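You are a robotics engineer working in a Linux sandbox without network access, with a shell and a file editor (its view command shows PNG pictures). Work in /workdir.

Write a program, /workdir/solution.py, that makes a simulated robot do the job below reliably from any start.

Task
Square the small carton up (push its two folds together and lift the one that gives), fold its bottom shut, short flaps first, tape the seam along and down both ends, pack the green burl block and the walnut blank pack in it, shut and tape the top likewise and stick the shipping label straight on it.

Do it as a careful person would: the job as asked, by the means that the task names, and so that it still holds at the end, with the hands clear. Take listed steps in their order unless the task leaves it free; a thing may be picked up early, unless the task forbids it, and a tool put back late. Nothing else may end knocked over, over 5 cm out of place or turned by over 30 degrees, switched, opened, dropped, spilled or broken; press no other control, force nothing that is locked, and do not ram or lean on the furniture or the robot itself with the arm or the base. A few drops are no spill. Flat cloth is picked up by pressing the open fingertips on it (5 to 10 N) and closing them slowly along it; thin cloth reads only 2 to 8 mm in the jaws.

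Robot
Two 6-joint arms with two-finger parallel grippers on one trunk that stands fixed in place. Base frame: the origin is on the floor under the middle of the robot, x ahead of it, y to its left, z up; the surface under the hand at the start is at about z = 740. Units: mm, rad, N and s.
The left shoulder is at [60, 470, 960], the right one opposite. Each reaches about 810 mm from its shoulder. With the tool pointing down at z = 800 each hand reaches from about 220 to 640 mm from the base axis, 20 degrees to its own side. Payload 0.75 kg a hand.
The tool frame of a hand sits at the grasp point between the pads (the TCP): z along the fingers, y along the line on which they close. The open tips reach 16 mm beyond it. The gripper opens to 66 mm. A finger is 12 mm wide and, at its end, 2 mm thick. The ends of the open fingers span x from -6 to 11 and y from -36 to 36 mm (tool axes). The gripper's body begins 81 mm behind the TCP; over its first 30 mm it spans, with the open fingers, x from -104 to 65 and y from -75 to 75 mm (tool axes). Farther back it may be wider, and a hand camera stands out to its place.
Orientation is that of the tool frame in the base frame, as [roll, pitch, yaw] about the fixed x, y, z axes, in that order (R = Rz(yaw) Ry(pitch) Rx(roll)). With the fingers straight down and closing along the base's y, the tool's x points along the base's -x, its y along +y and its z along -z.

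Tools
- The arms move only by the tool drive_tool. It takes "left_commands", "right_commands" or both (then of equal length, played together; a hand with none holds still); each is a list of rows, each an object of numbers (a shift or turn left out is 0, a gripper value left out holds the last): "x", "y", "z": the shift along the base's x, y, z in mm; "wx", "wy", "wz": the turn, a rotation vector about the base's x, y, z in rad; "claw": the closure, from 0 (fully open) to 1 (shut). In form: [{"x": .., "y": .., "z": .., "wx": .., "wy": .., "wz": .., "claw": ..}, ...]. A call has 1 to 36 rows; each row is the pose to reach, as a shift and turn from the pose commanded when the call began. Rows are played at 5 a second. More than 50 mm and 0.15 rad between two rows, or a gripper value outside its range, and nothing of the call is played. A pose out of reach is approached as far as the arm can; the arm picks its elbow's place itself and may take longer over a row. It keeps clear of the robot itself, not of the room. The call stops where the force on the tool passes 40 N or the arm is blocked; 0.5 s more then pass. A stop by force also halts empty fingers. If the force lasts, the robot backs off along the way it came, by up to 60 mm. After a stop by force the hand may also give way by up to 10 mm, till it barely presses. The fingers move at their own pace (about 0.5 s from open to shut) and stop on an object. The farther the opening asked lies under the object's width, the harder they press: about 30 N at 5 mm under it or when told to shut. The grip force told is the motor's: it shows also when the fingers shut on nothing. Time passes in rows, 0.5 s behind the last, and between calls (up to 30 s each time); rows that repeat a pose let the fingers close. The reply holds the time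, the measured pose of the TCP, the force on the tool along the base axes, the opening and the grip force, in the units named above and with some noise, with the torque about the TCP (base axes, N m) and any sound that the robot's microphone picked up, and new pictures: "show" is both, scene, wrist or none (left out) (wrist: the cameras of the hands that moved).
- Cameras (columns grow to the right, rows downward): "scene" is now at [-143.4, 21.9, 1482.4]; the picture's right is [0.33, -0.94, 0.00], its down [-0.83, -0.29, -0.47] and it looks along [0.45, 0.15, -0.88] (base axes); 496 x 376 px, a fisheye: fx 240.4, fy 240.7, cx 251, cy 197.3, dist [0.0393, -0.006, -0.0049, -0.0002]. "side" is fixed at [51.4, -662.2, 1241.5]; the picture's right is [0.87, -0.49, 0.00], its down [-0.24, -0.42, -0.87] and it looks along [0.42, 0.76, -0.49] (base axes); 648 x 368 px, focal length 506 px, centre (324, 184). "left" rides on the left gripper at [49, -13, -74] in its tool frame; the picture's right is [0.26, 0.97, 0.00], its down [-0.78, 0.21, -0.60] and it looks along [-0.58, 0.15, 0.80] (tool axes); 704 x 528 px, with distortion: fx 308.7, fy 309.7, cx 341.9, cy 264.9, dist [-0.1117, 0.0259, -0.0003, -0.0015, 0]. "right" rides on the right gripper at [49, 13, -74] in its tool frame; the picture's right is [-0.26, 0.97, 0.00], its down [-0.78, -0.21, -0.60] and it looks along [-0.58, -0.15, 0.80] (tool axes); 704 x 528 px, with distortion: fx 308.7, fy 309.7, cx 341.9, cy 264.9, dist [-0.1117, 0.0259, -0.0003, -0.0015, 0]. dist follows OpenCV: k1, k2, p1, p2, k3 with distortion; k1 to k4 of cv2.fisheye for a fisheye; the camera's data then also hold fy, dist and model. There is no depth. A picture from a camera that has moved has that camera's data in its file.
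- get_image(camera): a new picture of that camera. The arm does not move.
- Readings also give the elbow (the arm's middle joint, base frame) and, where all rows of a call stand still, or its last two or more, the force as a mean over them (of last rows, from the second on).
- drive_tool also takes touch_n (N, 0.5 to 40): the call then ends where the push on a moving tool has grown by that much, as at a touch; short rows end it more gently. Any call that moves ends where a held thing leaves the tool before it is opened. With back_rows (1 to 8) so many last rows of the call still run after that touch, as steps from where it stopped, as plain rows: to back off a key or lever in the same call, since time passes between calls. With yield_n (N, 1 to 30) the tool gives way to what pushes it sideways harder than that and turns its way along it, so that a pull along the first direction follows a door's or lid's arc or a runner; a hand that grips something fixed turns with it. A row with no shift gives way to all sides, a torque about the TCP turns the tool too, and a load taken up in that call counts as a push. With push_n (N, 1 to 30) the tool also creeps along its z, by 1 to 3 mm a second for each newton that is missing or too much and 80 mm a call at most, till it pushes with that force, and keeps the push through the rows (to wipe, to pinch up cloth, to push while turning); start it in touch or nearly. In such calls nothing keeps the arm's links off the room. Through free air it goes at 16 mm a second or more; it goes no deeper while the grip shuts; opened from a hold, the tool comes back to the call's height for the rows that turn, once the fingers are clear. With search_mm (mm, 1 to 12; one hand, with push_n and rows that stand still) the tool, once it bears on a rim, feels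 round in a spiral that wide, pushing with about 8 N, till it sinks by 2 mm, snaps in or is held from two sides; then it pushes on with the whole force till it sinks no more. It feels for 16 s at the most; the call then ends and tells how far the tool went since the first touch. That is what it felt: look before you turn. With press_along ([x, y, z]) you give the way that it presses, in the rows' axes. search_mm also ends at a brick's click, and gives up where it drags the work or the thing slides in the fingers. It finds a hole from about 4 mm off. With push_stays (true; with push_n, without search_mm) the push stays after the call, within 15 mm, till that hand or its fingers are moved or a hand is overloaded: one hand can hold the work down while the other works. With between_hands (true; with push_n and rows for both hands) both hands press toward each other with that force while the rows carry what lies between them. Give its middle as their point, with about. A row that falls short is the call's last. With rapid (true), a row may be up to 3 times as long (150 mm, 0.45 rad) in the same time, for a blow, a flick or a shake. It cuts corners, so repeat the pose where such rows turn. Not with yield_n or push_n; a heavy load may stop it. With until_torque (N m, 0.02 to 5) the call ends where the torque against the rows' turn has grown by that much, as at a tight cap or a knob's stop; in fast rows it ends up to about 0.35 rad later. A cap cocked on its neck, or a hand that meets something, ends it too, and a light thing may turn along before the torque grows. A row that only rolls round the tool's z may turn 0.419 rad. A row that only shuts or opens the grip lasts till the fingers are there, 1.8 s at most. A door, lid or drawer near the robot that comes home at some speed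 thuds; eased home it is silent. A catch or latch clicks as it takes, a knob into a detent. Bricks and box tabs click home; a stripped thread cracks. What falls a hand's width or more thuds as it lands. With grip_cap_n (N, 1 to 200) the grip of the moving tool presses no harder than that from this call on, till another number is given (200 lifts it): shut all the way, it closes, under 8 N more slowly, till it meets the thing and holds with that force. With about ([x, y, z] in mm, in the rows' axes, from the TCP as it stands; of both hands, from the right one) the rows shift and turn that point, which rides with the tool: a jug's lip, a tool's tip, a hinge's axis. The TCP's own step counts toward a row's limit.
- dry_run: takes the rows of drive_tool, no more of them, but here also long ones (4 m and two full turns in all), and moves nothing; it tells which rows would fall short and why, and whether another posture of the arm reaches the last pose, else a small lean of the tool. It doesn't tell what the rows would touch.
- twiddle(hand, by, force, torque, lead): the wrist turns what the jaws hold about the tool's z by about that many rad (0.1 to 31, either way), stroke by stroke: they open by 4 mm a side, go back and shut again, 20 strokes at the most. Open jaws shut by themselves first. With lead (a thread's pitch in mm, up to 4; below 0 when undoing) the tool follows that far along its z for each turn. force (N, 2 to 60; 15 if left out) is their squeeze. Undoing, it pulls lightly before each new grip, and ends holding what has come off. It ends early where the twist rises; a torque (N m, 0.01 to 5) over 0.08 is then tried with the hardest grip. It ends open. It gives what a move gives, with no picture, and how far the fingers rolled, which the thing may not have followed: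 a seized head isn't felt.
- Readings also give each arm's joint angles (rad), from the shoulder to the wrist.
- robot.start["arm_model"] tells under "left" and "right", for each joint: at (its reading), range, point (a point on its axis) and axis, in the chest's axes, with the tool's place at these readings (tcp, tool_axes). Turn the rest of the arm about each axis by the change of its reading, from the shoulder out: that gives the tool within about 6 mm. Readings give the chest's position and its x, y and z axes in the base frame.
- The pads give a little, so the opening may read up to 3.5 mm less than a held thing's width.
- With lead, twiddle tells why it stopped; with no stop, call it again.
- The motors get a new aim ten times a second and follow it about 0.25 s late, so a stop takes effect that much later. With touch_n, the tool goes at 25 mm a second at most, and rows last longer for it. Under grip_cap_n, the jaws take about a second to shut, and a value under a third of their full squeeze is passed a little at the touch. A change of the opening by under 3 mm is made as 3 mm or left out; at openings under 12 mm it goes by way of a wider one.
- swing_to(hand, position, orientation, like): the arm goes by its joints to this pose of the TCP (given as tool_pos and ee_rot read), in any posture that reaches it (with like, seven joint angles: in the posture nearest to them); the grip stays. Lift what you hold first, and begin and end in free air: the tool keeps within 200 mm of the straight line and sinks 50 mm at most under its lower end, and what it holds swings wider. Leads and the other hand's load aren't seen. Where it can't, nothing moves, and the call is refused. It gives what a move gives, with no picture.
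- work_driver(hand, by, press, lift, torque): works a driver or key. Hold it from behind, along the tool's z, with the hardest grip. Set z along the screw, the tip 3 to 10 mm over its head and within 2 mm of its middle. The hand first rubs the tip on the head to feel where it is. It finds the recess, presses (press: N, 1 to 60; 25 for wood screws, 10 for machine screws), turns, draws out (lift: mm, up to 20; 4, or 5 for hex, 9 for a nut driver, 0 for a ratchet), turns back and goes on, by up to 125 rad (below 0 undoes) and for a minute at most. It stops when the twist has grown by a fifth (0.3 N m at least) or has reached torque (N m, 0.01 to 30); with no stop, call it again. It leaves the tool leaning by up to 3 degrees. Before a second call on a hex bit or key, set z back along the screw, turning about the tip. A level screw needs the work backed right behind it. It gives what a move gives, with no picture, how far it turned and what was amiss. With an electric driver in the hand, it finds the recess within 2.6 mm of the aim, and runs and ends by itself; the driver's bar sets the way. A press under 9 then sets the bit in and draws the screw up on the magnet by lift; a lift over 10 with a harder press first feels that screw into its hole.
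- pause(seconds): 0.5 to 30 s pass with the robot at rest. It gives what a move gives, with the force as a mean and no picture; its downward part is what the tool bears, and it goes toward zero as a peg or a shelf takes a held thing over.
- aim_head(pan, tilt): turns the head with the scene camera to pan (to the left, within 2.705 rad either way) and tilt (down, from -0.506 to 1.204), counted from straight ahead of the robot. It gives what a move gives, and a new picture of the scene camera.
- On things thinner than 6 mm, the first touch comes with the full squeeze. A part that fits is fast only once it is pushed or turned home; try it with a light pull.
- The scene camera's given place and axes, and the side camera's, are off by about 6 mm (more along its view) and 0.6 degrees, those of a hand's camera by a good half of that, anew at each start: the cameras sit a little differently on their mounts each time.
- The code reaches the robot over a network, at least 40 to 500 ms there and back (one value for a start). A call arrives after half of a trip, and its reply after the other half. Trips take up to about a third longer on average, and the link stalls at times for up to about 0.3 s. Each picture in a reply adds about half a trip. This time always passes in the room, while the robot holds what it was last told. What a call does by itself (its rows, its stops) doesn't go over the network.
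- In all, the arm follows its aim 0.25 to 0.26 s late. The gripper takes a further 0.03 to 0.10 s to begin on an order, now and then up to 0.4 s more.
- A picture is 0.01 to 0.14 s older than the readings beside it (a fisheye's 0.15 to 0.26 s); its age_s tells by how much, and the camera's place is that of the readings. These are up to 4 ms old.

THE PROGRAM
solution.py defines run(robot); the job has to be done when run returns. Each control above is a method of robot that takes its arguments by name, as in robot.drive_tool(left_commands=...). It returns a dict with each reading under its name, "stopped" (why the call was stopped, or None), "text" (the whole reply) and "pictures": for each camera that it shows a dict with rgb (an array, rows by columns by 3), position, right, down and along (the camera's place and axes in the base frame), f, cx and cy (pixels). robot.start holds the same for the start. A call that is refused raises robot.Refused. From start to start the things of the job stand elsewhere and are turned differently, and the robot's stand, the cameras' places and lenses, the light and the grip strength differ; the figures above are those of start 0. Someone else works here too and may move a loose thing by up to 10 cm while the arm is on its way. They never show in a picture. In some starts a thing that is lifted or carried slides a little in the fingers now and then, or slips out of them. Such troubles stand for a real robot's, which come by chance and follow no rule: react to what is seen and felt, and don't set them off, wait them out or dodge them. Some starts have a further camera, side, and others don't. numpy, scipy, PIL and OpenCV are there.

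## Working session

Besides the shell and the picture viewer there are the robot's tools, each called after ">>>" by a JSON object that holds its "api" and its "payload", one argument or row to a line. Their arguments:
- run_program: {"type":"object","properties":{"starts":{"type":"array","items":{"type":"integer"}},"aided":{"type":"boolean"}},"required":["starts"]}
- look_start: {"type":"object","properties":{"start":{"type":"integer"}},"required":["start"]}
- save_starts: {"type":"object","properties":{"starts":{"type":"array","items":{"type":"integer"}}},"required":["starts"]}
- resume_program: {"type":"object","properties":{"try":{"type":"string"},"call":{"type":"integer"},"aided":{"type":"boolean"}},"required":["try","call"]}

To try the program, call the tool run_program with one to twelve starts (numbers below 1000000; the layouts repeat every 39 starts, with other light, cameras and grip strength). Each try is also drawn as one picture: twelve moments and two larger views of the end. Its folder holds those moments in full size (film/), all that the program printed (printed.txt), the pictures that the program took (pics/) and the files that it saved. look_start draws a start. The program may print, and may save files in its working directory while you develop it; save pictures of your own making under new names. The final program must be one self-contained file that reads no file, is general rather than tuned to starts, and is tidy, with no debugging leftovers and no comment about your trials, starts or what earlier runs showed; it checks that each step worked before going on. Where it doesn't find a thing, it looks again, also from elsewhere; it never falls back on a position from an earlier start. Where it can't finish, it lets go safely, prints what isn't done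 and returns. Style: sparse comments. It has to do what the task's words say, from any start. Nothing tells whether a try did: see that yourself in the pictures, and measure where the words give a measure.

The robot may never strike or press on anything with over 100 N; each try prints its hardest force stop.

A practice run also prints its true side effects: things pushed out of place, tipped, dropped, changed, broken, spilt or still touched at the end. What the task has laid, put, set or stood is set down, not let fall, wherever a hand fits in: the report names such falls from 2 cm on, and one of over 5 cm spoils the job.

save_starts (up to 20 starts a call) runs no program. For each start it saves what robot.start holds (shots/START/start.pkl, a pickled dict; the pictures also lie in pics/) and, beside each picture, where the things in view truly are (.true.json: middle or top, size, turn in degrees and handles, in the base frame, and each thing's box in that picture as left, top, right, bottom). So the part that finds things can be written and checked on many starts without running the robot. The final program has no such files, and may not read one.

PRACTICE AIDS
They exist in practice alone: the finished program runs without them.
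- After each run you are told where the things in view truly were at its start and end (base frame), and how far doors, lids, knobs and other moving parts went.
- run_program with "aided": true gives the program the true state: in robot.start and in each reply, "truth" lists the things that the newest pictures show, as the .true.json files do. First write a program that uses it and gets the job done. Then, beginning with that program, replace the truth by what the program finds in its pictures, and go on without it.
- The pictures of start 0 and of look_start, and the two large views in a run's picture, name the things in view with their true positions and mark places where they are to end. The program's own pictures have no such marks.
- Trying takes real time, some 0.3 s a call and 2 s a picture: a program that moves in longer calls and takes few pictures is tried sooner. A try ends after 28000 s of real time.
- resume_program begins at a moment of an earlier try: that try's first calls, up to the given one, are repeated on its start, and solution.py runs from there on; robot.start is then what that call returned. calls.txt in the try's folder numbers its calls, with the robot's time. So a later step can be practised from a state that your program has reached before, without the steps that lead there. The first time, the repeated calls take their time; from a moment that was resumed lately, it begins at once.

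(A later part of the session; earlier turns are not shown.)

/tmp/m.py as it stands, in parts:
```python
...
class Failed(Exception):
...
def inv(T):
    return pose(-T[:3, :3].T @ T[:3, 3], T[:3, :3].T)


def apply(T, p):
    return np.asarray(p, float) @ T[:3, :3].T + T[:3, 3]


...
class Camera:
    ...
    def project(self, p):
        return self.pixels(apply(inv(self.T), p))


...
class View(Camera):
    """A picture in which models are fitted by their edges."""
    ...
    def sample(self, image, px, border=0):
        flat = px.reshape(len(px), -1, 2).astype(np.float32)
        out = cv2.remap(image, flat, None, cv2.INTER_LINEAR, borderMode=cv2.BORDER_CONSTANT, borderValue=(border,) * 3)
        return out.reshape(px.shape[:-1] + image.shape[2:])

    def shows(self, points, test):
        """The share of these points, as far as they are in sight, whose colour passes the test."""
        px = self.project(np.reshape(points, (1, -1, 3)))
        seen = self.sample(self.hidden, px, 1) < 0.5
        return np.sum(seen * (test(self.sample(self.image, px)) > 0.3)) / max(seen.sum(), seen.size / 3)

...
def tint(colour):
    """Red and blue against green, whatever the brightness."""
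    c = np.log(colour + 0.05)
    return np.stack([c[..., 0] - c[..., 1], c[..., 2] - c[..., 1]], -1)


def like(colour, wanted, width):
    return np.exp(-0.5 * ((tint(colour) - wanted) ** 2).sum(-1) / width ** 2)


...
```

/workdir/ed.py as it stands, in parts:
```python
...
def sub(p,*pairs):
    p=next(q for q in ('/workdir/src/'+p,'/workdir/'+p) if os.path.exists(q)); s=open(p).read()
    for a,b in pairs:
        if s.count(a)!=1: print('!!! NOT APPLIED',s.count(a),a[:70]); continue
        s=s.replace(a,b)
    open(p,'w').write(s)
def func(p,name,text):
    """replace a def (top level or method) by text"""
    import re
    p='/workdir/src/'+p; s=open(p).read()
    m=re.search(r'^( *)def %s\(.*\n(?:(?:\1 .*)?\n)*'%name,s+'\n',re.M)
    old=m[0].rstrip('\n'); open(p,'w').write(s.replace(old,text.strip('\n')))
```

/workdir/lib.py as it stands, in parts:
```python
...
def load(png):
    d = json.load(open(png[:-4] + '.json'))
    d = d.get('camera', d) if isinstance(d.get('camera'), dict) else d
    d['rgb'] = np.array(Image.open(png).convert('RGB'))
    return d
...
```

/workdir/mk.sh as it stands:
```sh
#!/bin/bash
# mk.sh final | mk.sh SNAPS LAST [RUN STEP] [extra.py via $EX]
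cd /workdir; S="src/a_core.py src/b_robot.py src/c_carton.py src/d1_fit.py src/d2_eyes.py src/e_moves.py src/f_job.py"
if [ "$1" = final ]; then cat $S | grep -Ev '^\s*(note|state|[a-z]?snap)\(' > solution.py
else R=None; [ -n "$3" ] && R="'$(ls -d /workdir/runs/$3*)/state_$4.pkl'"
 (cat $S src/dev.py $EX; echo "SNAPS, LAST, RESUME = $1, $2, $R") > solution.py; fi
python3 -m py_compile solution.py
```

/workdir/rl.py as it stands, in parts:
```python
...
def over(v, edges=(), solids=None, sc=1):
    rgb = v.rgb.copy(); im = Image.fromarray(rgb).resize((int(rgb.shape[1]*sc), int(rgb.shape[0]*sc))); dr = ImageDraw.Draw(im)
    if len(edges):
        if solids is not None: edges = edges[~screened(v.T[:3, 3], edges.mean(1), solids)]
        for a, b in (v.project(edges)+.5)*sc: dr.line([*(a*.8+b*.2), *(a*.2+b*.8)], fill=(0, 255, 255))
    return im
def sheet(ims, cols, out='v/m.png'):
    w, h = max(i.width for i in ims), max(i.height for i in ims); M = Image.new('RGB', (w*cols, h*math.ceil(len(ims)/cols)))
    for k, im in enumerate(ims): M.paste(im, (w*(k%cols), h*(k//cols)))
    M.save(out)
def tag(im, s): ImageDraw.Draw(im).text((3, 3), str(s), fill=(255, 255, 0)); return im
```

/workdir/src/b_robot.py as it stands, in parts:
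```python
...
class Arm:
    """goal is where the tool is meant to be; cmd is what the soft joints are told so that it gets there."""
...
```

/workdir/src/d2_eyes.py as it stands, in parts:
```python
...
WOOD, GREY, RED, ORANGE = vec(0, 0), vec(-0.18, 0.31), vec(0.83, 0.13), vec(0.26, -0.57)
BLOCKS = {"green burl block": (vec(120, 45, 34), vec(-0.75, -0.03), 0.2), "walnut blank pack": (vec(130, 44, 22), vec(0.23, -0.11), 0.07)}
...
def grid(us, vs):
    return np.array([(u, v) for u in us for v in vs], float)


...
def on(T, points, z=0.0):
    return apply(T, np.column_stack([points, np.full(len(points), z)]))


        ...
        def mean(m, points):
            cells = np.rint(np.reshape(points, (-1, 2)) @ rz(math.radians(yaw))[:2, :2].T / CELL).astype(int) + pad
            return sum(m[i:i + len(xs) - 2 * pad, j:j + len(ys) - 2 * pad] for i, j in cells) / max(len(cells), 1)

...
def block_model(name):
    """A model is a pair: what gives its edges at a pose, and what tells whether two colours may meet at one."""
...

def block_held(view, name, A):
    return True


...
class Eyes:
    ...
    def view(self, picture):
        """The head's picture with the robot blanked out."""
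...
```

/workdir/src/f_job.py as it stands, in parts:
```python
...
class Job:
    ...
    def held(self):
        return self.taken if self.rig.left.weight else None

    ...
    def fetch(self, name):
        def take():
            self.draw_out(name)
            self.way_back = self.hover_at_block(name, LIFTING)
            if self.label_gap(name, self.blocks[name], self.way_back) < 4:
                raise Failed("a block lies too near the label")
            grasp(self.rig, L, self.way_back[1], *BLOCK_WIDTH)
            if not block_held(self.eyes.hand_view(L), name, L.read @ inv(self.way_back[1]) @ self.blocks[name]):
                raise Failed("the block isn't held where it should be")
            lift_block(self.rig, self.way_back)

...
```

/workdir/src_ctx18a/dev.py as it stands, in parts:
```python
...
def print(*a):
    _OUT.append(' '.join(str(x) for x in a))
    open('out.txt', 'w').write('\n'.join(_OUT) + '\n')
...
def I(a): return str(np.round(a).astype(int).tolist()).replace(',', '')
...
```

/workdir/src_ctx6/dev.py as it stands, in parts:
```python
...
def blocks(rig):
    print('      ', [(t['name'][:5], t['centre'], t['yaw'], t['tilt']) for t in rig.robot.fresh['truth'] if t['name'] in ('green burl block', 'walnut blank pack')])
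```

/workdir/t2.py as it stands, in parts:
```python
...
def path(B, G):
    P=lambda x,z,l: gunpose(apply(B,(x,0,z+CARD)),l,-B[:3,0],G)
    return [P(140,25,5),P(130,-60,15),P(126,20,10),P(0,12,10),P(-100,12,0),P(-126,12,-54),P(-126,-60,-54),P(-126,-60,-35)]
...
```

```bash
cd /workdir && cat mock.py; cat mockall.sh mf.sh sum.sh; cat src/a_core.py
```

```text
import sys,pickle,subprocess,traceback
src=subprocess.getoutput("cat src/a_core.py src/b_robot.py src/c_carton.py src/d1_fit.py src/d2_eyes.py src/e_moves.py src/f_job.py | grep -Ev '^\\s*(note|state|[a-z]?snap)\\('")
open('/tmp/m.py','w').write(src); exec(compile(src,'/tmp/m.py','exec'))
np.set_printoptions(precision=1,suppress=True,linewidth=200)
LAY=pickle.load(open('layouts.pkl','rb')); W={}; rng=np.random.default_rng(int(sys.argv[1]))
class Bot:
    class Refused(Exception): pass
    def __init__(s,st): s.start=st
    def __getattr__(s,n): return lambda **a: {'pictures':{'scene':None,'left':None,'right':None}}
_init=Arm.__init__; _read,_q=Arm.raw,Arm.q
def init(a,rig,side): a.rig,a.side=rig,side; a._q=_q.fget(a); a.goal=_read.fget(a); a._g=66; _init(a,rig,side)
Arm.__init__=init; Arm.read=property(lambda a:a.goal); Arm.q=property(lambda a:a._q); Arm.force=property(lambda a:-getattr(a,'effort',NO_FORCE)); Arm.opening=property(lambda a:a._g)
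def where(): return '/'.join(f.name for f in traceback.extract_stack() if f.filename=='/tmp/m.py' and f.name not in('attempt','go','drive','commands','run','seat','<dictcomp>'))
_commands=Arm.commands
def commands(a,steps):
    out=_commands(a,steps); a._way=[]
    for T,_ in steps: a._q=nearest(a.side,T,a._q); a._way.append(a._q)
    return out
Arm.commands=commands
def low(k,v):
    k=k+' '+where()
    k=k.replace('tip_over/','').replace('fetch/','').replace('square_up/','')
    if v<W['low'].get(k,1e9): W['low'][k]=v
def play(rig,cmds,gaps,**o):
    n=len(next(iter(cmds.values()))); W['t']+=n/5+0.8; job=W['job']
    ways={a:a._way if a in cmds else [a._q]*n for a in (rig.left,rig.right)}
    for i in range(n):
        (p,r),(c,s)=(a.balls(w[i]) for a,w in ways.items())
        d=(np.linalg.norm(p[:,None]-c,axis=2)-r[:,None]-s).min()
        if d<(-16 if 'fold_long' in where() or 'straddle' in where() else -3): low('arms',d)
        for a,(p,r) in zip(ways,((p,r),(c,s))):
            if a not in cmds: continue
            if margin(ways[a][i])<0.03: low('margin '+a.side,100*margin(ways[a][i]))
            boxes={'feeder':job.feeder[0],'tongue':job.feeder[1],'platform':(pose((-32,0,783)),vec(210,605,50))} if hasattr(job,'feeder') else {}
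            if 'label' in where(): boxes.pop('tongue')
            if not any(k in where() for k in('take_block','put','draw_block')): boxes.update({n[:5]:block_box(n,A) for n,A in W['blocks'].items()})
            for k,b in boxes.items():
                d=(outside(p,*b)-r).min()
                if d<3: low(k+' '+a.side,d)
    for a,g in gaps.items():
        if g is not None: a._g=g or (2 if 'flap' in where() or 'label' in where() else 22)
    if 'touch_n' in o:
        for a in cmds: a.goal=shifted(a.goal,-14*Z)
        return 'as much as was asked'
    return ''
Rig.play=play
def swing(rig,a,T,like=None): a.lost=False
Rig.swing=swing
Eyes.head_known=True; Eyes.view=lambda e,p:None; Eyes.calibrate_head=lambda e,p:True; Eyes.__init__=lambda e,rig:setattr(e,'rig',rig); Eyes.hand_view=lambda e,a:None; Eyes.calibrate_arm=lambda e,s,v,m:len(v)<4 and low('views '+s,len(v))
def jitter(T,mm=6,deg=2.5): return placed(*(T[:2,3]+rng.normal(0,mm,2)),T[2,3],heading(T)+rng.normal(0,deg))
find_table_edge=lambda v:{200:230,250:264,300:312}[W['edge']]; find_label=lambda v:W['label']; find_gun=lambda v:W['gun']; find_flat=lambda v:W['flat']
def find_block(v,n,floor,*a): A=W['blocks'].get(n); return A if A is not None and abs(A[2,3]-floor)<5 else None
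def find_carton(v,box,**k):
    if 'see_tube' in where(): return Carton.at('lying',W['flat'],angle=W.get('angle',2)),0.8
    if box.stance=='lying' and box.angle<9: return box,0.8
    return Carton.at(box.stance,jitter(box.base,3,1.2),box.flaps,box.angle if box.angle<60 else 90),0.8 if box.stance!='lying' or not 'tip_over' in where() else 0.6
def wrap(name,after):
    f=globals()[name]
    def g(*a,**k): r=f(*a,**k); after(*a,**k); return r
    globals()[name]=g
wrap('drag',lambda rig,C,D,p,b,o=0:W.update(flat=jitter(shifted(D,10*Y),4,1.5))); wrap('turn_gun',lambda rig,way:W.update(gun=jitter(W['goal'],3,2)))
wrap('crack_open',lambda *a:W.update(angle=18,flat=shifted(W['flat'],14*Y))); wrap('overbend',lambda *a:W.update(angle=90,flat=shifted(W['flat'],18*Y)))
_fetch=Job.fetch
def fetch(j,n): _fetch(j,n); W["blocks"].pop(n); W["held"]=n
Job.fetch=fetch
def put(rig,path):
    if 'clear_blocks' in where(): W['pl']=1; (n,A),=W['blocks'].items(); W['blocks'][W['held']]=shifted(A,BLOCKS[n][0][2]*Z)
wrap('put_block',put)
_sv=Job.shove
def sv(j,B): low('shove%s'%B[:2,3],0); _sv(j,B)
Job.shove=sv
_do=Job.draw_out
def do(j,n): W['dn']=n; _do(j,n)
Job.draw_out=do
wrap('draw_block',lambda rig,p,d:(W['blocks'].update({W['dn']:shifted(W['blocks'][W['dn']],d)}),low('drew',np.linalg.norm(d))))
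press_roller=lambda rig,way,f:-16*way*-1
class V:
    hidden=np.zeros((2,2)); image=np.ones((2,2,3))
    def project(s,p): return p
    def sample(s,m,p): return (p[...,0]>W['edge']).astype(float)
_parking=parking; parking=lambda v,A,C:_parking(V(),A,C)
exec(open('mock_extra.py').read())
_shut=Job.shut
def shut(j,B): j.spots=getattr(j,'spots',[])+[np.round([*B[:2,3],heading(B)])]; _shut(j,B)
Job.shut=shut
for s in map(int,sys.argv[2:] or range(39)):
    W.clear(); W.update(LAY[s],low={},t=0); W['blocks']=dict(W['blocks']); job=W['job']=Job(Bot(W['start'])); out=[]
    for name,step in job.steps():
        try: step()
        except Failed as e:
            out.append('FAIL %s in %s'%(e,'/'.join(f.name for f in traceback.extract_tb(e.__traceback__)[1:-1]))); break
    if hasattr(job,'spots'): print(s,'spots',*job.spots)
    print(s,'P'*bool(W.get('pl')),*out,*('%s %.0f;'%(k.replace('seal/',''),v) for k,v in W['low'].items()))
#!/bin/bash
cd /workdir; (python3 mock.py ${1:-1} $(seq 0 19) > /tmp/m1.txt 2>&1 & python3 mock.py ${1:-1} $(seq 20 38) > /tmp/m2.txt 2>&1; wait); cat /tmp/m1.txt /tmp/m2.txt
#!/bin/bash
# mf.sh pattern: mock findings that match
python3 - "$1" <<'P'
import re,sys
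for l in open('/tmp/all.txt'):
    n,_,r=l.partition(' '); h=[x.strip() for x in r.split(';') if re.search(sys.argv[1],x)]
    if h: print(n,'; '.join(h)[:260])
P
#!/bin/bash
# sum.sh RUN: notable events per start
cd /workdir; for d in runs/$1*; do echo -n "-- ${d#runs/}: "; grep -E '^== |EXC|FAILED|retry|  tape|  label|not seen|STOPPED|thud' $d/out.txt | grep -Ev 'tape (seam 1.00 near|far) 1.00|STOPPED.*held thing' | sed -E 's/^== ([0-9]+) .*/#\1/; s/stopped in row [0-9]+ //; s/^ +//' | cut -c1-${2:-70} | tr '\n' ';' | sed -E 's/(#[0-9]+;)+(#[0-9]+;|==)/\2/g'; echo; done
import math
import re
from contextlib import suppress
from itertools import cycle, product

import cv2
import numpy as np
from scipy import ndimage
from scipy.optimize import least_squares
from scipy.spatial.transform import Rotation

X, Y, Z = np.eye(3)
DOWN = np.diag([-1.0, 1.0, -1.0])


class Failed(Exception):
    pass


def vec(*a):
    return np.array(a, float)


def unit(v):
    return np.asarray(v, float) / np.linalg.norm(v)


def rot(axis, deg):
    return Rotation.from_rotvec(unit(axis) * math.radians(deg)).as_matrix()


def rotvec(R):
    return Rotation.from_matrix(R).as_rotvec()


def from_rotvec(w):
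    return Rotation.from_rotvec(w).as_matrix()


def pose(p=(0, 0, 0), R=np.eye(3)):
    T = np.eye(4)
    T[:3, :3], T[:3, 3] = R, p
    return T


def inv(T):
    return pose(-T[:3, :3].T @ T[:3, 3], T[:3, :3].T)


def apply(T, p):
    return np.asarray(p, float) @ T[:3, :3].T + T[:3, 3]


def shifted(T, d):
    return pose(T[:3, 3] + d, T[:3, :3])


def blend(A, B, s):
    w = rotvec(B[:3, :3] @ A[:3, :3].T)
    return pose(A[:3, 3] + s * (B[:3, 3] - A[:3, 3]), from_rotvec(s * w) @ A[:3, :3])


def gap(A, B):
    return np.linalg.norm(B[:3, 3] - A[:3, 3]), np.linalg.norm(rotvec(B[:3, :3] @ A[:3, :3].T))


def aim(z, x):
    """Tool axes with the fingers along z and the camera's side as near to x as can be."""
    z = unit(z)
    y = unit(np.cross(z, x))
    return np.column_stack([np.cross(y, z), y, z])


def ry(a):
    c, s = math.cos(a), math.sin(a)
    return np.array([[c, 0, s], [0, 1, 0], [-s, 0, c]])


def rz(a):
    c, s = math.cos(a), math.sin(a)
    return np.array([[c, -s, 0], [s, c, 0], [0, 0, 1]])


def placed(x, y, z, yaw):
    return pose((x, y, z), rz(math.radians(yaw)))


def heading(T):
    return math.degrees(math.atan2(T[1, 0], T[0, 0]))


def outside(points, T, half):
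    """How far points lie outside a box; below zero inside it."""
    e = np.abs(apply(inv(T), points)) - half
    return np.linalg.norm(np.maximum(e, 0), axis=-1) + np.minimum(e.max(-1), 0)


UPPER, CRANK, FORE, HAND = 305.9, 0.196, 300.0, 199.8
Q_LOW = vec(-3.05, -1.81, 0.035, -3.05, -1.83, -3.05)
Q_HIGH = vec(3.05, 1.22, 3.10, 3.05, 2.19, 3.05)
SIGN = {"left": -1, "right": 1}
# How far each arm's six joints and its shoulder are from where the robot believes them; calibration fills this in.
AS_READ = np.zeros(9)
errors = dict.fromkeys(SIGN, AS_READ)


def shoulder(side):
    return vec(60, -470 * SIGN[side], 960)


def forward(side, q, joints=False, error=None):
    s, error = SIGN[side], errors[side] if error is None else error
    q = q + error[:6]
    R = rz(s * q[0])
    elbow = shoulder(side) + error[6:] + R @ ry(q[1] + CRANK) @ Z * UPPER
    R = R @ ry(q[1] + q[2])
    wrist = elbow + R[:, 2] * FORE
    R = R @ rz(s * q[3]) @ ry(q[4]) @ rz(s * q[5])
    T = pose(wrist + R[:, 2] * HAND, R)
    return (T, elbow, wrist) if joints else T


def inverse(side, T, error=None):
    """The joint sets, elbow up, that put the tool at T, whatever the joints' ranges."""
    s, error = SIGN[side], errors[side] if error is None else error
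    w = T[:3, 3] - T[:3, 2] * HAND - shoulder(side) - error[6:]
    c = (w @ w - UPPER ** 2 - FORE ** 2) / (2 * UPPER * FORE)
    if abs(c) >= 1:
        return []
    bend = math.acos(c)
    waist = math.atan2(w[1], w[0])
    q1 = math.atan2(math.hypot(w[0], w[1]), w[2]) - math.atan2(FORE * math.sin(bend), UPPER + FORE * c) - CRANK
    q2 = bend + CRANK
    M = (rz(waist) @ ry(q1 + q2)).T @ T[:3, :3]
    out = []
    for k in (1, -1):
        q3 = math.atan2(k * M[1, 2], k * M[0, 2])
        q5 = math.atan2(k * M[2, 1], -k * M[2, 0])
        out.append(vec(s * waist, q1, q2, s * q3, k * math.acos(np.clip(M[2, 2], -1, 1)), s * q5) - error[:6])
    return out


def nearest(side, T, q, error=None):
    """The joints that follow on from q when the tool goes to T."""
    sets = inverse(side, T, error)
    for p in sets:
        p[[3, 5]] = q[[3, 5]] + (p[[3, 5]] - q[[3, 5]] + math.pi) % (2 * math.pi) - math.pi
    return min(sets, key=lambda p: np.abs(p - q).sum()) if sets else None


def margin(q):
    return min((q - Q_LOW).min(), (Q_HIGH - q).min(), q[2] - CRANK - 0.15, q[4] - 0.1)


def finely(poses):
    fine = poses[:1]
    for A, B in zip(poses, poses[1:]):
        n = math.ceil(max(gap(A, B)[0] / 40, gap(A, B)[1] / 0.15, 1))
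        fine += [blend(A, B, (k + 1) / n) for k in range(n)]
    return fine


def follow(side, poses, q):
    """The joints along a path that begins at q, or None where it leaves the arm's reach."""
    way = []
    for T in finely(poses):
        q = nearest(side, T, q)
        if q is None:
            return None
        way.append(q)
    return np.array(way)


def ease(side, poses):
    """How far a path stays from the joints' ends and from a straight wrist, and the joints to begin it with."""
    sets = inverse(side, poses[0])
    way = follow(side, poses, sets[0]) if sets else None
    if way is None:
        return -9.0, None
    return min(0.3, *map(margin, way), 0.8 - np.abs(np.diff(way, axis=0)).max(initial=0)), way[0]


def posture(side, *poses):
    score, q = ease(side, list(poses))
    if score < -0.08:
        raise Failed(f"the {side} hand can't reach {poses[-1][:3, 3].round()}")
    return q


class Camera:
    def __init__(self, picture):
        self.rgb = picture["rgb"]
        self.T = pose(picture["position"], np.column_stack([picture[k] for k in ("right", "down", "along")]))
        u, _, vt = np.linalg.svd(self.T[:3, :3])
        self.T[:3, :3] = u @ vt
        self.K = np.array([[picture["f"], 0, picture["cx"]], [0, picture.get("fy", picture["f"]), picture["cy"]], [0, 0, 1.0]])
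        self.fisheye = picture.get("model") == "fisheye"
        self.dist = np.array(picture.get("dist", np.zeros(5)), float)

    def pixels(self, p):
        """Pixels of points given in the camera's own frame."""
        z = np.maximum(p[..., 2], 1e-3)
        x, y = p[..., 0] / z, p[..., 1] / z
        r2 = x * x + y * y
        d = self.dist
        if self.fisheye:
            r = np.sqrt(r2) + 1e-9
            t = np.arctan(r)
            k = t * (1 + d[0] * t ** 2 + d[1] * t ** 4 + d[2] * t ** 6 + d[3] * t ** 8) / r
            u, v = x * k, y * k
        else:
            m = np.minimum(r2, 3.0)
            k = 1 + d[0] * m + d[1] * m ** 2 + d[4] * m ** 3
            u = x * k + 2 * d[2] * x * y + d[3] * (m + 2 * np.minimum(x * x, 3))
            v = y * k + d[2] * (m + 2 * np.minimum(y * y, 3)) + 2 * d[3] * x * y
        return np.stack([self.K[0, 0] * u + self.K[0, 2], self.K[1, 1] * v + self.K[1, 2]], -1)

    def project(self, p):
        return self.pixels(apply(inv(self.T), p))
```

```bash
cd /workdir && cat > q90.py <<'E'
from rl import *
ims=[]
for s in (1032,1023,1044,1019,1030):
    for name,d,vd,A in pickle.load(open(f'runs/098_start{s}/held.pkl','rb')):
        v=View.__new__(View); v.__dict__.update(vd)
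        e,_,sol=block_model(name)[0](A)
        ims.append(tag(over(v,e,sol,0.9),f'{s} {name[:5]} {d}'))
    while len(ims)%6: ims.append(Image.new('RGB',(10,10)))
sheet(ims,6)
E
python3 q90.py; cat mock_extra.py
```

```text
Eyes.held_gun=lambda e,T,box,a:T

gun_seen_at=lambda *a:True; block_seen_at=lambda *a:True; tape_shares=lambda *a:(1,1,1)
Job.label_at=staticmethod(lambda v,P:P if P[2,3]>830 else None)
_turnings=turnings
def turnings(A,B): W['goal']=B; return _turnings(A,B)
Job.see_gun=lambda j:W['gun']
Job.look_inside=lambda j:None
```

View /workdir/v/m.png

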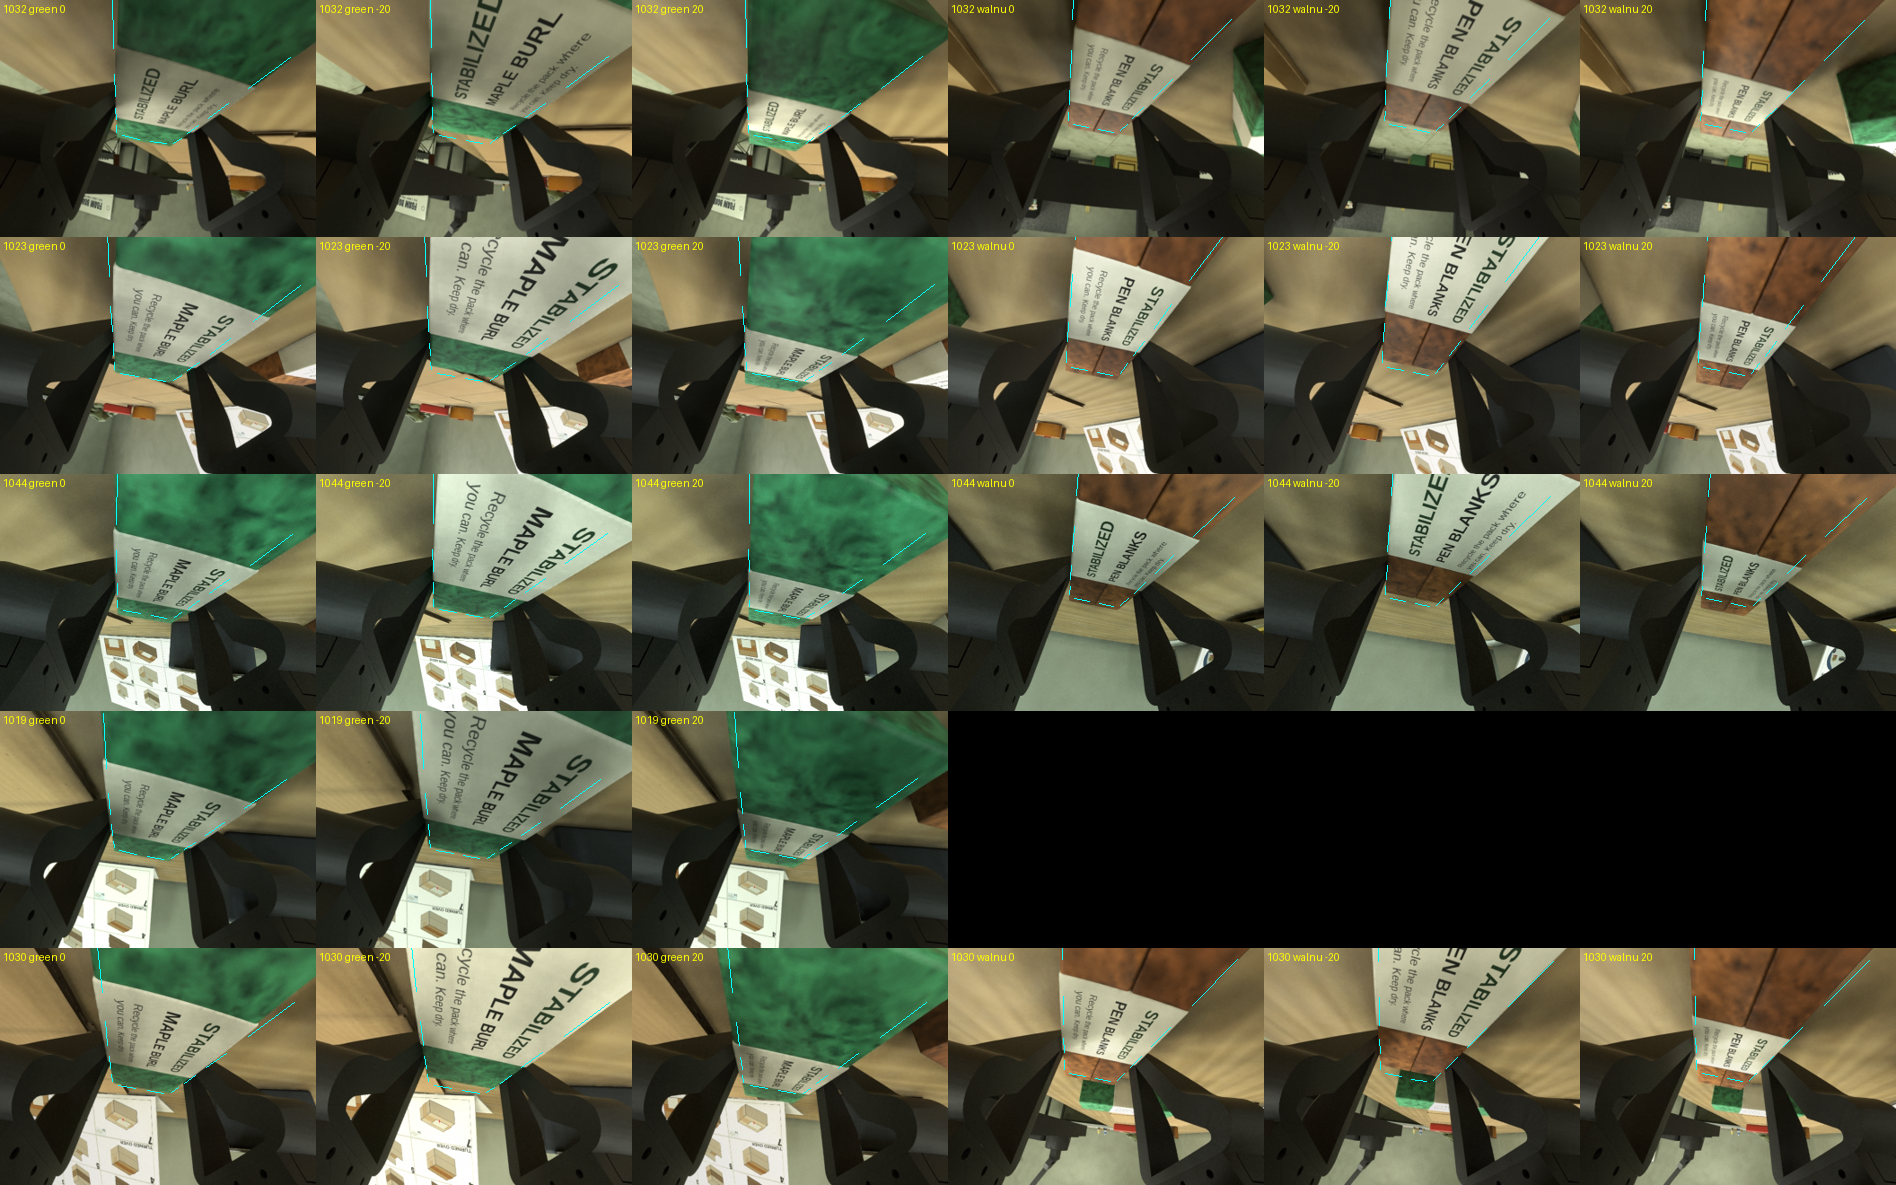

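```bash
cd /workdir && cat > q91.py <<'E'
from rl import *
np.set_printoptions(linewidth=220)
for s in (1032,1023,1044,1019,1030):
    for name,d,vd,A in pickle.load(open(f'runs/098_start{s}/held.pkl','rb')):
        v=View.__new__(View); v.__dict__.update(vd)
        sg=np.sign(apply(inv(A),v.T[:3,3])[0])
        xs=np.arange(-50,51,5)
        h=BLOCKS[name][0][2]
        row=[v.shows(on(A,grid((sg*x,),range(-16,17,4)),h),lambda c:like(c,GREY,0.15)) for x in xs]
        c=v.sample(v.image,v.project(on(A,grid((-sg*d,),range(-16,17,4)),h)[None]))[0]
        print(s,name[:5],'%3d'%d,''.join('%d'%min(9,r*10) for r in row),np.round(np.median(tint(c),0),2),'%.2f'%np.median(c), I(apply(inv(A),v.T[:3,3])))
E
python3 q91.py
```

```text
1032 green   0 000009999999999000000 [-0.2  0.2] 0.83 [47 13 66]
1032 green -20 000000000999999999900 [-0.2  0.2] 0.73 [47 14 67]
1032 green  20 099999999900000000000 [-0.2  0.2] 1.16 [47 14 66]
1032 walnu   0 423269999999990000000 [-0.2  0.2] 0.94 [47 13 66]
1032 walnu -20 525544539999999879000 [-0.2  0.2] 1.00 [47 13 66]
1032 walnu  20 399999999990000000000 [-0.2  0.2] 1.18 [47 14 66]
1023 green   0 000000999999999000000 [-0.1  0.2] 1.13 [-44 -13 66]
1023 green -20 000000000998998888000 [-0.1  0.2] 1.20 [-44 -13 66]
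1023 green  20 999999999900000000000 [-0.1  0.2] 1.04 [-44 -12 66]
1023 walnu   0 000009999998990000000 [-0.1  0.2] 1.38 [-36 -13 77]
1023 walnu -20 000000000999988890000 [-0.1  0.2] 1.41 [-37 -13 77]
1023 walnu  20 999999989900000000000 [-0.1  0.2] 1.15 [-37 -13 77]
1044 green   0 000099998899990000000 [-0.2  0.2] 1.01 [-47 -14 66]
1044 green -20 000000019998899899000 [-0.2  0.2] 1.25 [-47 -15 66]
1044 green  20 999999999500000000000 [-0.2  0.2] 0.98 [-47 -15 66]
1044 walnu   0 000009998999990000000 [-0.2  0.2] 0.98 [-47 -15 66]
1044 walnu -20 000000000998889999000 [-0.2  0.2] 1.19 [-47 -14 66]
1044 walnu  20 099979979990000000000 [-0.2  0.2] 0.96 [-48 -15 66]
1019 green   0 000009999999999000000 [-0.2  0.2] 0.89 [-48 -12 63]
1019 green -20 000000009998998887900 [-0.2  0.2] 0.80 [-48 -12 64]
1019 green  20 999999999900000000000 [-0.2  0.2] 0.66 [-48 -12 64]
1030 green   0 000000999999889000000 [-0.2  0.2] 1.07 [-45 -11 64]
1030 green -20 000000000999999998600 [-0.2  0.2] 1.31 [-45 -11 64]
1030 green  20 999999999900000000000 [-0.2  0.2] 1.03 [-45 -11 64]
1030 walnu   0 000009999889990000000 [-0.2  0.2] 1.34 [45 11 64]
1030 walnu -20 000000000999998986000 [-0.2  0.2] 1.05 [45 11 64]
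1030 walnu  20 099999999900000000000 [-0.2  0.2] 1.44 [45 11 64]
```

```bash
cd /workdir && cat > /tmp/e9.py <<'E'
import sys; sys.path.insert(0,'/workdir')
from ed import *
func('d2_eyes.py','block_held','''def block_held(view, name, A, width):
    """Whether the paper band round the middle of a gripped block shows where it should."""
    band = on(A, grid((-10, 8), range(-12, 13, 4)), BLOCKS[name][0][1:].sum() - width)
    return np.mean(like(view.sample(view.image, view.project(band[None])), GREY, 0.15) > 0.3) > 0.7
''')
sub('src/f_job.py',('@ self.blocks[name]):\n                raise Failed("the block isn','@ self.blocks[name], L.opening):\n                raise Failed("the block isn'))
sub('mock.py',("press_roller=lambda rig,way,f:-16*way*-1","press_roller=lambda rig,way,f:16"),("'take_block','put'","'grasp','lift_block','put'"))
open('/workdir/mock_extra.py','a').write("\nblock_held=lambda *a:True; Arm.squeeze=30\n")
E
python3 /tmp/e9.py; cat > q92.py <<'E'
from rl import *
for s in (1032,1023,1044,1019,1030):
    for name,d,vd,A in pickle.load(open(f'runs/098_start{s}/held.pkl','rb')):
        v=View.__new__(View); v.__dict__.update(vd)
        print(d,int(block_held(v,name,A,43)),end='; ')
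    print()
# squeeze readings
import glob
for d in sorted(glob.glob('runs/09[5-7]*')):
    log=pickle.load(open(d+'/log.pkl','rb')); cl={'left':0,'right':0}
    for e in log:
        r=e['reply']
        for s in cl:
            rows=e['args'].get(s+'_commands')
            if rows and 'claw' in rows[-1]: cl[s]=rows[-1]['claw']
            if 'left_tool_pos' in r and cl[s]==1 and r[s+'_grasp_force']<8: print(d,e['n'],s,r[s+'_finger_gap'],r[s+'_grasp_force'],r.get('stopped'))
E
python3 q92.py | head -40; ./mockall.sh > /tmp/all.txt; ./mf.sh 'FAIL|Error'; grep -c spots /tmp/all.txt
```

```text
0 1; -20 0; 20 0; 0 1; -20 1; 20 0; 
0 1; -20 0; 20 0; 0 1; -20 1; 20 0; 
0 1; -20 1; 20 0; 0 1; -20 0; 20 0; 
0 1; -20 0; 20 0; 
0 1; -20 0; 20 0; 0 1; -20 0; 20 0; 
runs/096_start1019 354 left 44.2 0.1 None
runs/096_start1022 417 right 24.8 0.1 None
runs/097_start1032 540 right 5.5 0.0 None
39
```

```bash
cd /workdir && ./mk.sh 1 11 && cp -r src src_ctx19a
```

```text
(no output)
```

>>> {"api": "run_program", "payload": {
  "starts": [1045,1046,1047,1048,1049,1050,1032,1062,1061,1074,1082,1071]
}}

```text
start 1045: the program ran to its end; ended at 1144 s after 472 calls; force stops 7, the hardest at 58 N; side effects: none; picture: runs/099_start1045/film.png
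truly, at the start (base frame, mm): small carton middle [397.0, -76.0, 742.0], turned -74.0 degrees; green burl block middle [362.0, 134.0, 757.0], turned 1.0 degrees; small carton inside top [354.0, -88.0, 818.0], turned -74.0 degrees; walnut blank pack middle [362.0, 274.0, 751.0], turned 30.0 degrees; shipping label middle [496.0, 269.0, 815.0], turned -80.0 degrees; small carton left bottom flap middle [306.0, -66.0, 748.0], turned to 0.0 degrees (shut 90.0, open 0.0); small carton front bottom flap middle [312.0, -101.0, 742.0], turned to 0.0 degrees (shut 90.0, open 0.0); small carton left wall middle [387.0, -42.0, 748.0], turned to 2.0 degrees (shut 90.0, open 0.0); small carton back bottom flap middle [354.0, -245.0, 751.0], turned to 0.0 degrees (shut 90.0, open 0.0); small carton back wall middle [440.0, -220.0, 751.0], turned to 178.0 degrees (shut 90.0, open 0.0); small carton right bottom flap middle [368.0, -277.0, 744.0], turned to -0.0 degrees (shut 90.0, open 0.0); small carton left top flap middle [468.0, -18.0, 748.0], turned to 0.0 degrees (shut 90.0, open 0.0); small carton front top flap middle [482.0, -51.0, 742.0], turned to 0.0 degrees (shut 90.0, open 0.0); small carton right wall middle [450.0, -253.0, 744.0], turned to 2.0 degrees (shut 90.0, open 0.0); small carton back top flap middle [525.0, -194.0, 751.0], turned to 0.0 degrees (shut 90.0, open 0.0); small carton right top flap middle [531.0, -229.0, 744.0], turned to -0.0 degrees (shut 90.0, open 0.0)
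truly, at the end (base frame, mm): small carton middle [320.0, -153.0, 792.0], turned 147.0 degrees; green burl block middle [360.0, -89.0, 760.0], turned 57.0 degrees; small carton inside top [361.0, -88.0, 748.0], turned 147.0 degrees; walnut blank pack middle [358.0, -91.0, 788.0], turned 58.0 degrees; shipping label middle [347.0, -112.0, 845.0], turned -122.0 degrees; maple pen blank middle [397.0, 505.0, 785.0], turned -90.0 degrees; maple pen blank middle [397.0, 460.0, 785.0], turned -90.0 degrees; maple pen blank middle [397.0, 415.0, 785.0], turned -90.0 degrees; inlet valve middle [392.0, 592.0, 774.0], turned -90.0 degrees; fittings board middle [365.0, 540.0, 755.0], turned -90.0 degrees; black dial gauge middle [397.0, 650.0, 787.0], turned -90.0 degrees; red tape gun middle [469.0, -453.0, 769.0], turned 13.0 degrees
truly, parts that move: small carton left bottom flap turns from 90 (shut) to 0 (open) degrees: 0 at the start, 0 to 143.2 on the way, 89.7 at the end; small carton front bottom flap turns from 90 (shut) to 0 (open) degrees: 0 at the start, -1.3 to 90.3 on the way, 90 at the end; small carton left wall turns from 90 (shut) to 0 (open) degrees: 2 at the start, 2 to 135 on the way, 91.6 at the end; small carton back bottom flap turns from 90 (shut) to 0 (open) degrees: 0 at the start, -1.4 to 90.3 on the way, 90 at the end; small carton back wall turns from 90 (shut) to 0 (open) degrees: 178 at the start, 45 to 178 on the way, 88.4 at the end; small carton right bottom flap turns from 90 (shut) to 0 (open) degrees: -0 at the start, -0 to 144.9 on the way, 89.7 at the end; small carton left top flap turns from 90 (shut) to 0 (open) degrees: 0 at the start, 0 to 145.2 on the way, 90.1 at the end; small carton front top flap turns from 90 (shut) to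 0 (open) degrees: 0 at the start, -76.9 to 90.5 on the way, 90.3 at the end

start 1046: the program ran to its end; ended at 951 s after 380 calls; force stops 0; side effects: none; picture: runs/099_start1046/film.png
truly, at the start (base frame, mm): small carton middle [417.0, -19.0, 742.0], turned -84.0 degrees; green burl block middle [390.0, 190.0, 757.0], turned -5.0 degrees; small carton inside top [373.0, -24.0, 818.0], turned -84.0 degrees; walnut blank pack middle [404.0, 340.0, 751.0], turned 96.0 degrees; shipping label middle [584.0, 305.0, 815.0], turned -118.0 degrees; small carton left bottom flap middle [329.0, 6.0, 748.0], turned to 0.0 degrees (shut 90.0, open 0.0); small carton front bottom flap middle [329.0, -29.0, 742.0], turned to 0.0 degrees (shut 90.0, open 0.0); maple pen blank middle [397.0, 465.0, 785.0], turned -90.0 degrees; small carton left wall middle [413.0, 15.0, 748.0], turned to 2.0 degrees (shut 90.0, open 0.0); small carton back bottom flap middle [345.0, -178.0, 751.0], turned to 0.0 degrees (shut 90.0, open 0.0); maple pen blank middle [397.0, 510.0, 785.0], turned -90.0 degrees; small carton back wall middle [433.0, -168.0, 751.0], turned to 178.0 degrees (shut 90.0, open 0.0); blue sealing ring middle [331.0, 481.0, 767.0], turned -90.0 degrees; small carton left top flap middle [498.0, 25.0, 748.0], turned to 0.0 degrees (shut 90.0, open 0.0); small carton front top flap middle [505.0, -10.0, 742.0], turned to 0.0 degrees (shut 90.0, open 0.0); label feeder middle [607.0, 293.0, 777.0], turned -118.0 degrees
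truly, at the end (base frame, mm): small carton middle [324.0, -156.0, 792.0], turned 147.0 degrees; green burl block middle [364.0, -91.0, 760.0], turned 56.0 degrees; small carton inside top [366.0, -91.0, 748.0], turned 147.0 degrees; walnut blank pack middle [361.0, -95.0, 788.0], turned -124.0 degrees; shipping label middle [346.0, -115.0, 845.0], turned -122.0 degrees; maple pen blank middle [397.0, 465.0, 785.0], turned -90.0 degrees; maple pen blank middle [397.0, 510.0, 785.0], turned -90.0 degrees; maple pen blank middle [397.0, 555.0, 785.0], turned -90.0 degrees; wide steel washer middle [331.0, 593.0, 767.0], turned -90.0 degrees; wide steel washer middle [331.0, 649.0, 767.0], turned -90.0 degrees; push-in hose tail middle [397.0, 598.0, 769.0], turned -90.0 degrees; fittings board middle [365.0, 590.0, 755.0], turned -90.0 degrees; inlet valve middle [392.0, 642.0, 774.0], turned -90.0 degrees; black dial gauge middle [397.0, 700.0, 787.0], turned -90.0 degrees; wide steel washer middle [331.0, 705.0, 767.0], turned -90.0 degrees
truly, parts that move: small carton left bottom flap turns from 90 (shut) to 0 (open) degrees: 0 at the start, 0 to 143.8 on the way, 89.7 at the end; small carton front bottom flap turns from 90 (shut) to 0 (open) degrees: 0 at the start, -1.7 to 90.8 on the way, 90 at the end; small carton left wall turns from 90 (shut) to 0 (open) degrees: 2 at the start, 2 to 135 on the way, 89.3 at the end; small carton back bottom flap turns from 90 (shut) to 0 (open) degrees: 0 at the start, -1.3 to 90.6 on the way, 90 at the end; small carton back wall turns from 90 (shut) to 0 (open) degrees: 178 at the start, 45 to 178 on the way, 90.7 at the end; small carton left top flap turns from 90 (shut) to 0 (open) degrees: 0 at the start, 0 to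 146 on the way, 94.2 at the end; small carton front top flap turns from 90 (shut) to 0 (open) degrees: 0 at the start, -74.2 to 90.8 on the way, 90.6 at the end; small carton back top flap turns from 90 (shut) to 0 (open) degrees: 0 at the start, -38.9 to 90.7 on the way, 90.5 at the end

start 1047: the program ran to its end; ended at 905 s after 412 calls; force stops 0; side effects: none; picture: runs/099_start1047/film.png
truly, at the start (base frame, mm): small carton middle [447.0, -105.0, 742.0], turned -76.0 degrees; green burl block middle [422.0, 104.0, 757.0], turned -149.0 degrees; small carton inside top [404.0, -115.0, 818.0], turned -76.0 degrees; walnut blank pack middle [370.0, 255.0, 751.0], turned -141.0 degrees; shipping label middle [552.0, 172.0, 815.0], turned -102.0 degrees; small carton left bottom flap middle [356.0, -91.0, 748.0], turned to 0.0 degrees (shut 90.0, open 0.0); small carton front bottom flap middle [361.0, -126.0, 742.0], turned to 0.0 degrees (shut 90.0, open 0.0); small carton left wall middle [439.0, -71.0, 748.0], turned to 2.0 degrees (shut 90.0, open 0.0); small carton back bottom flap middle [396.0, -271.0, 751.0], turned to 0.0 degrees (shut 90.0, open 0.0); maple pen blank middle [347.0, 365.0, 785.0], turned -90.0 degrees; small carton back wall middle [482.0, -251.0, 751.0], turned to 178.0 degrees (shut 90.0, open 0.0); label feeder middle [577.0, 166.0, 777.0], turned -102.0 degrees; blue sealing ring middle [281.0, 381.0, 767.0], turned -90.0 degrees; maple pen blank middle [347.0, 410.0, 785.0], turned -90.0 degrees; small carton left top flap middle [522.0, -51.0, 748.0], turned to 0.0 degrees (shut 90.0, open 0.0); small carton front top flap middle [534.0, -84.0, 742.0], turned to 0.0 degrees (shut 90.0,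 open 0.0)
truly, at the end (base frame, mm): small carton middle [326.0, -153.0, 792.0], turned 147.0 degrees; green burl block middle [361.0, -90.0, 760.0], turned 58.0 degrees; walnut blank pack middle [361.0, -91.0, 788.0], turned -123.0 degrees; shipping label middle [338.0, -108.0, 845.0], turned -123.0 degrees; maple pen blank middle [347.0, 455.0, 785.0], turned -90.0 degrees; wide steel washer middle [281.0, 493.0, 767.0], turned -90.0 degrees; black dial gauge middle [347.0, 600.0, 787.0], turned -90.0 degrees; wide steel washer middle [281.0, 549.0, 767.0], turned -90.0 degrees; maple pen blank middle [347.0, 410.0, 785.0], turned -90.0 degrees; inlet valve middle [342.0, 542.0, 774.0], turned -90.0 degrees; push-in hose tail middle [347.0, 498.0, 769.0], turned -90.0 degrees; wide steel washer middle [281.0, 605.0, 767.0], turned -90.0 degrees; maple pen blank middle [347.0, 365.0, 785.0], turned -90.0 degrees; fittings board middle [315.0, 490.0, 755.0], turned -90.0 degrees; red tape gun middle [482.0, -476.0, 769.0], turned 26.0 degrees; chamber lid middle [512.0, 530.0, 760.0], turned -90.0 degrees
truly, parts that move: small carton left bottom flap turns from 90 (shut) to 0 (open) degrees: 0 at the start, 0 to 143.1 on the way, 89.7 at the end; small carton front bottom flap turns from 90 (shut) to 0 (open) degrees: 0 at the start, -1.5 to 90.3 on the way, 90 at the end; small carton left wall turns from 90 (shut) to 0 (open) degrees: 2 at the start, 2 to 135 on the way, 88 at the end; small carton back bottom flap turns from 90 (shut) to 0 (open) degrees: 0 at the start, -0.6 to 90 on the way, 90 at the end; small carton back wall turns from 90 (shut) to 0 (open) degrees: 178 at the start, 45 to 178 on the way, 92 at the end; small carton left top flap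 turns from 90 (shut) to 0 (open) degrees: 0 at the start, 0 to 146.3 on the way, 90 at the end; small carton front top flap turns from 90 (shut) to 0 (open) degrees: 0 at the start, -79.1 to 90.4 on the way, 90.3 at the end; small carton back top flap turns from 90 (shut) to 0 (open) degrees: 0 at the start, -41 to 90.3 on the way, 90.3 at the end

start 1048: the program ran to its end; ended at 802 s after 399 calls; force stops 0; side effects: none; picture: runs/099_start1048/film.png
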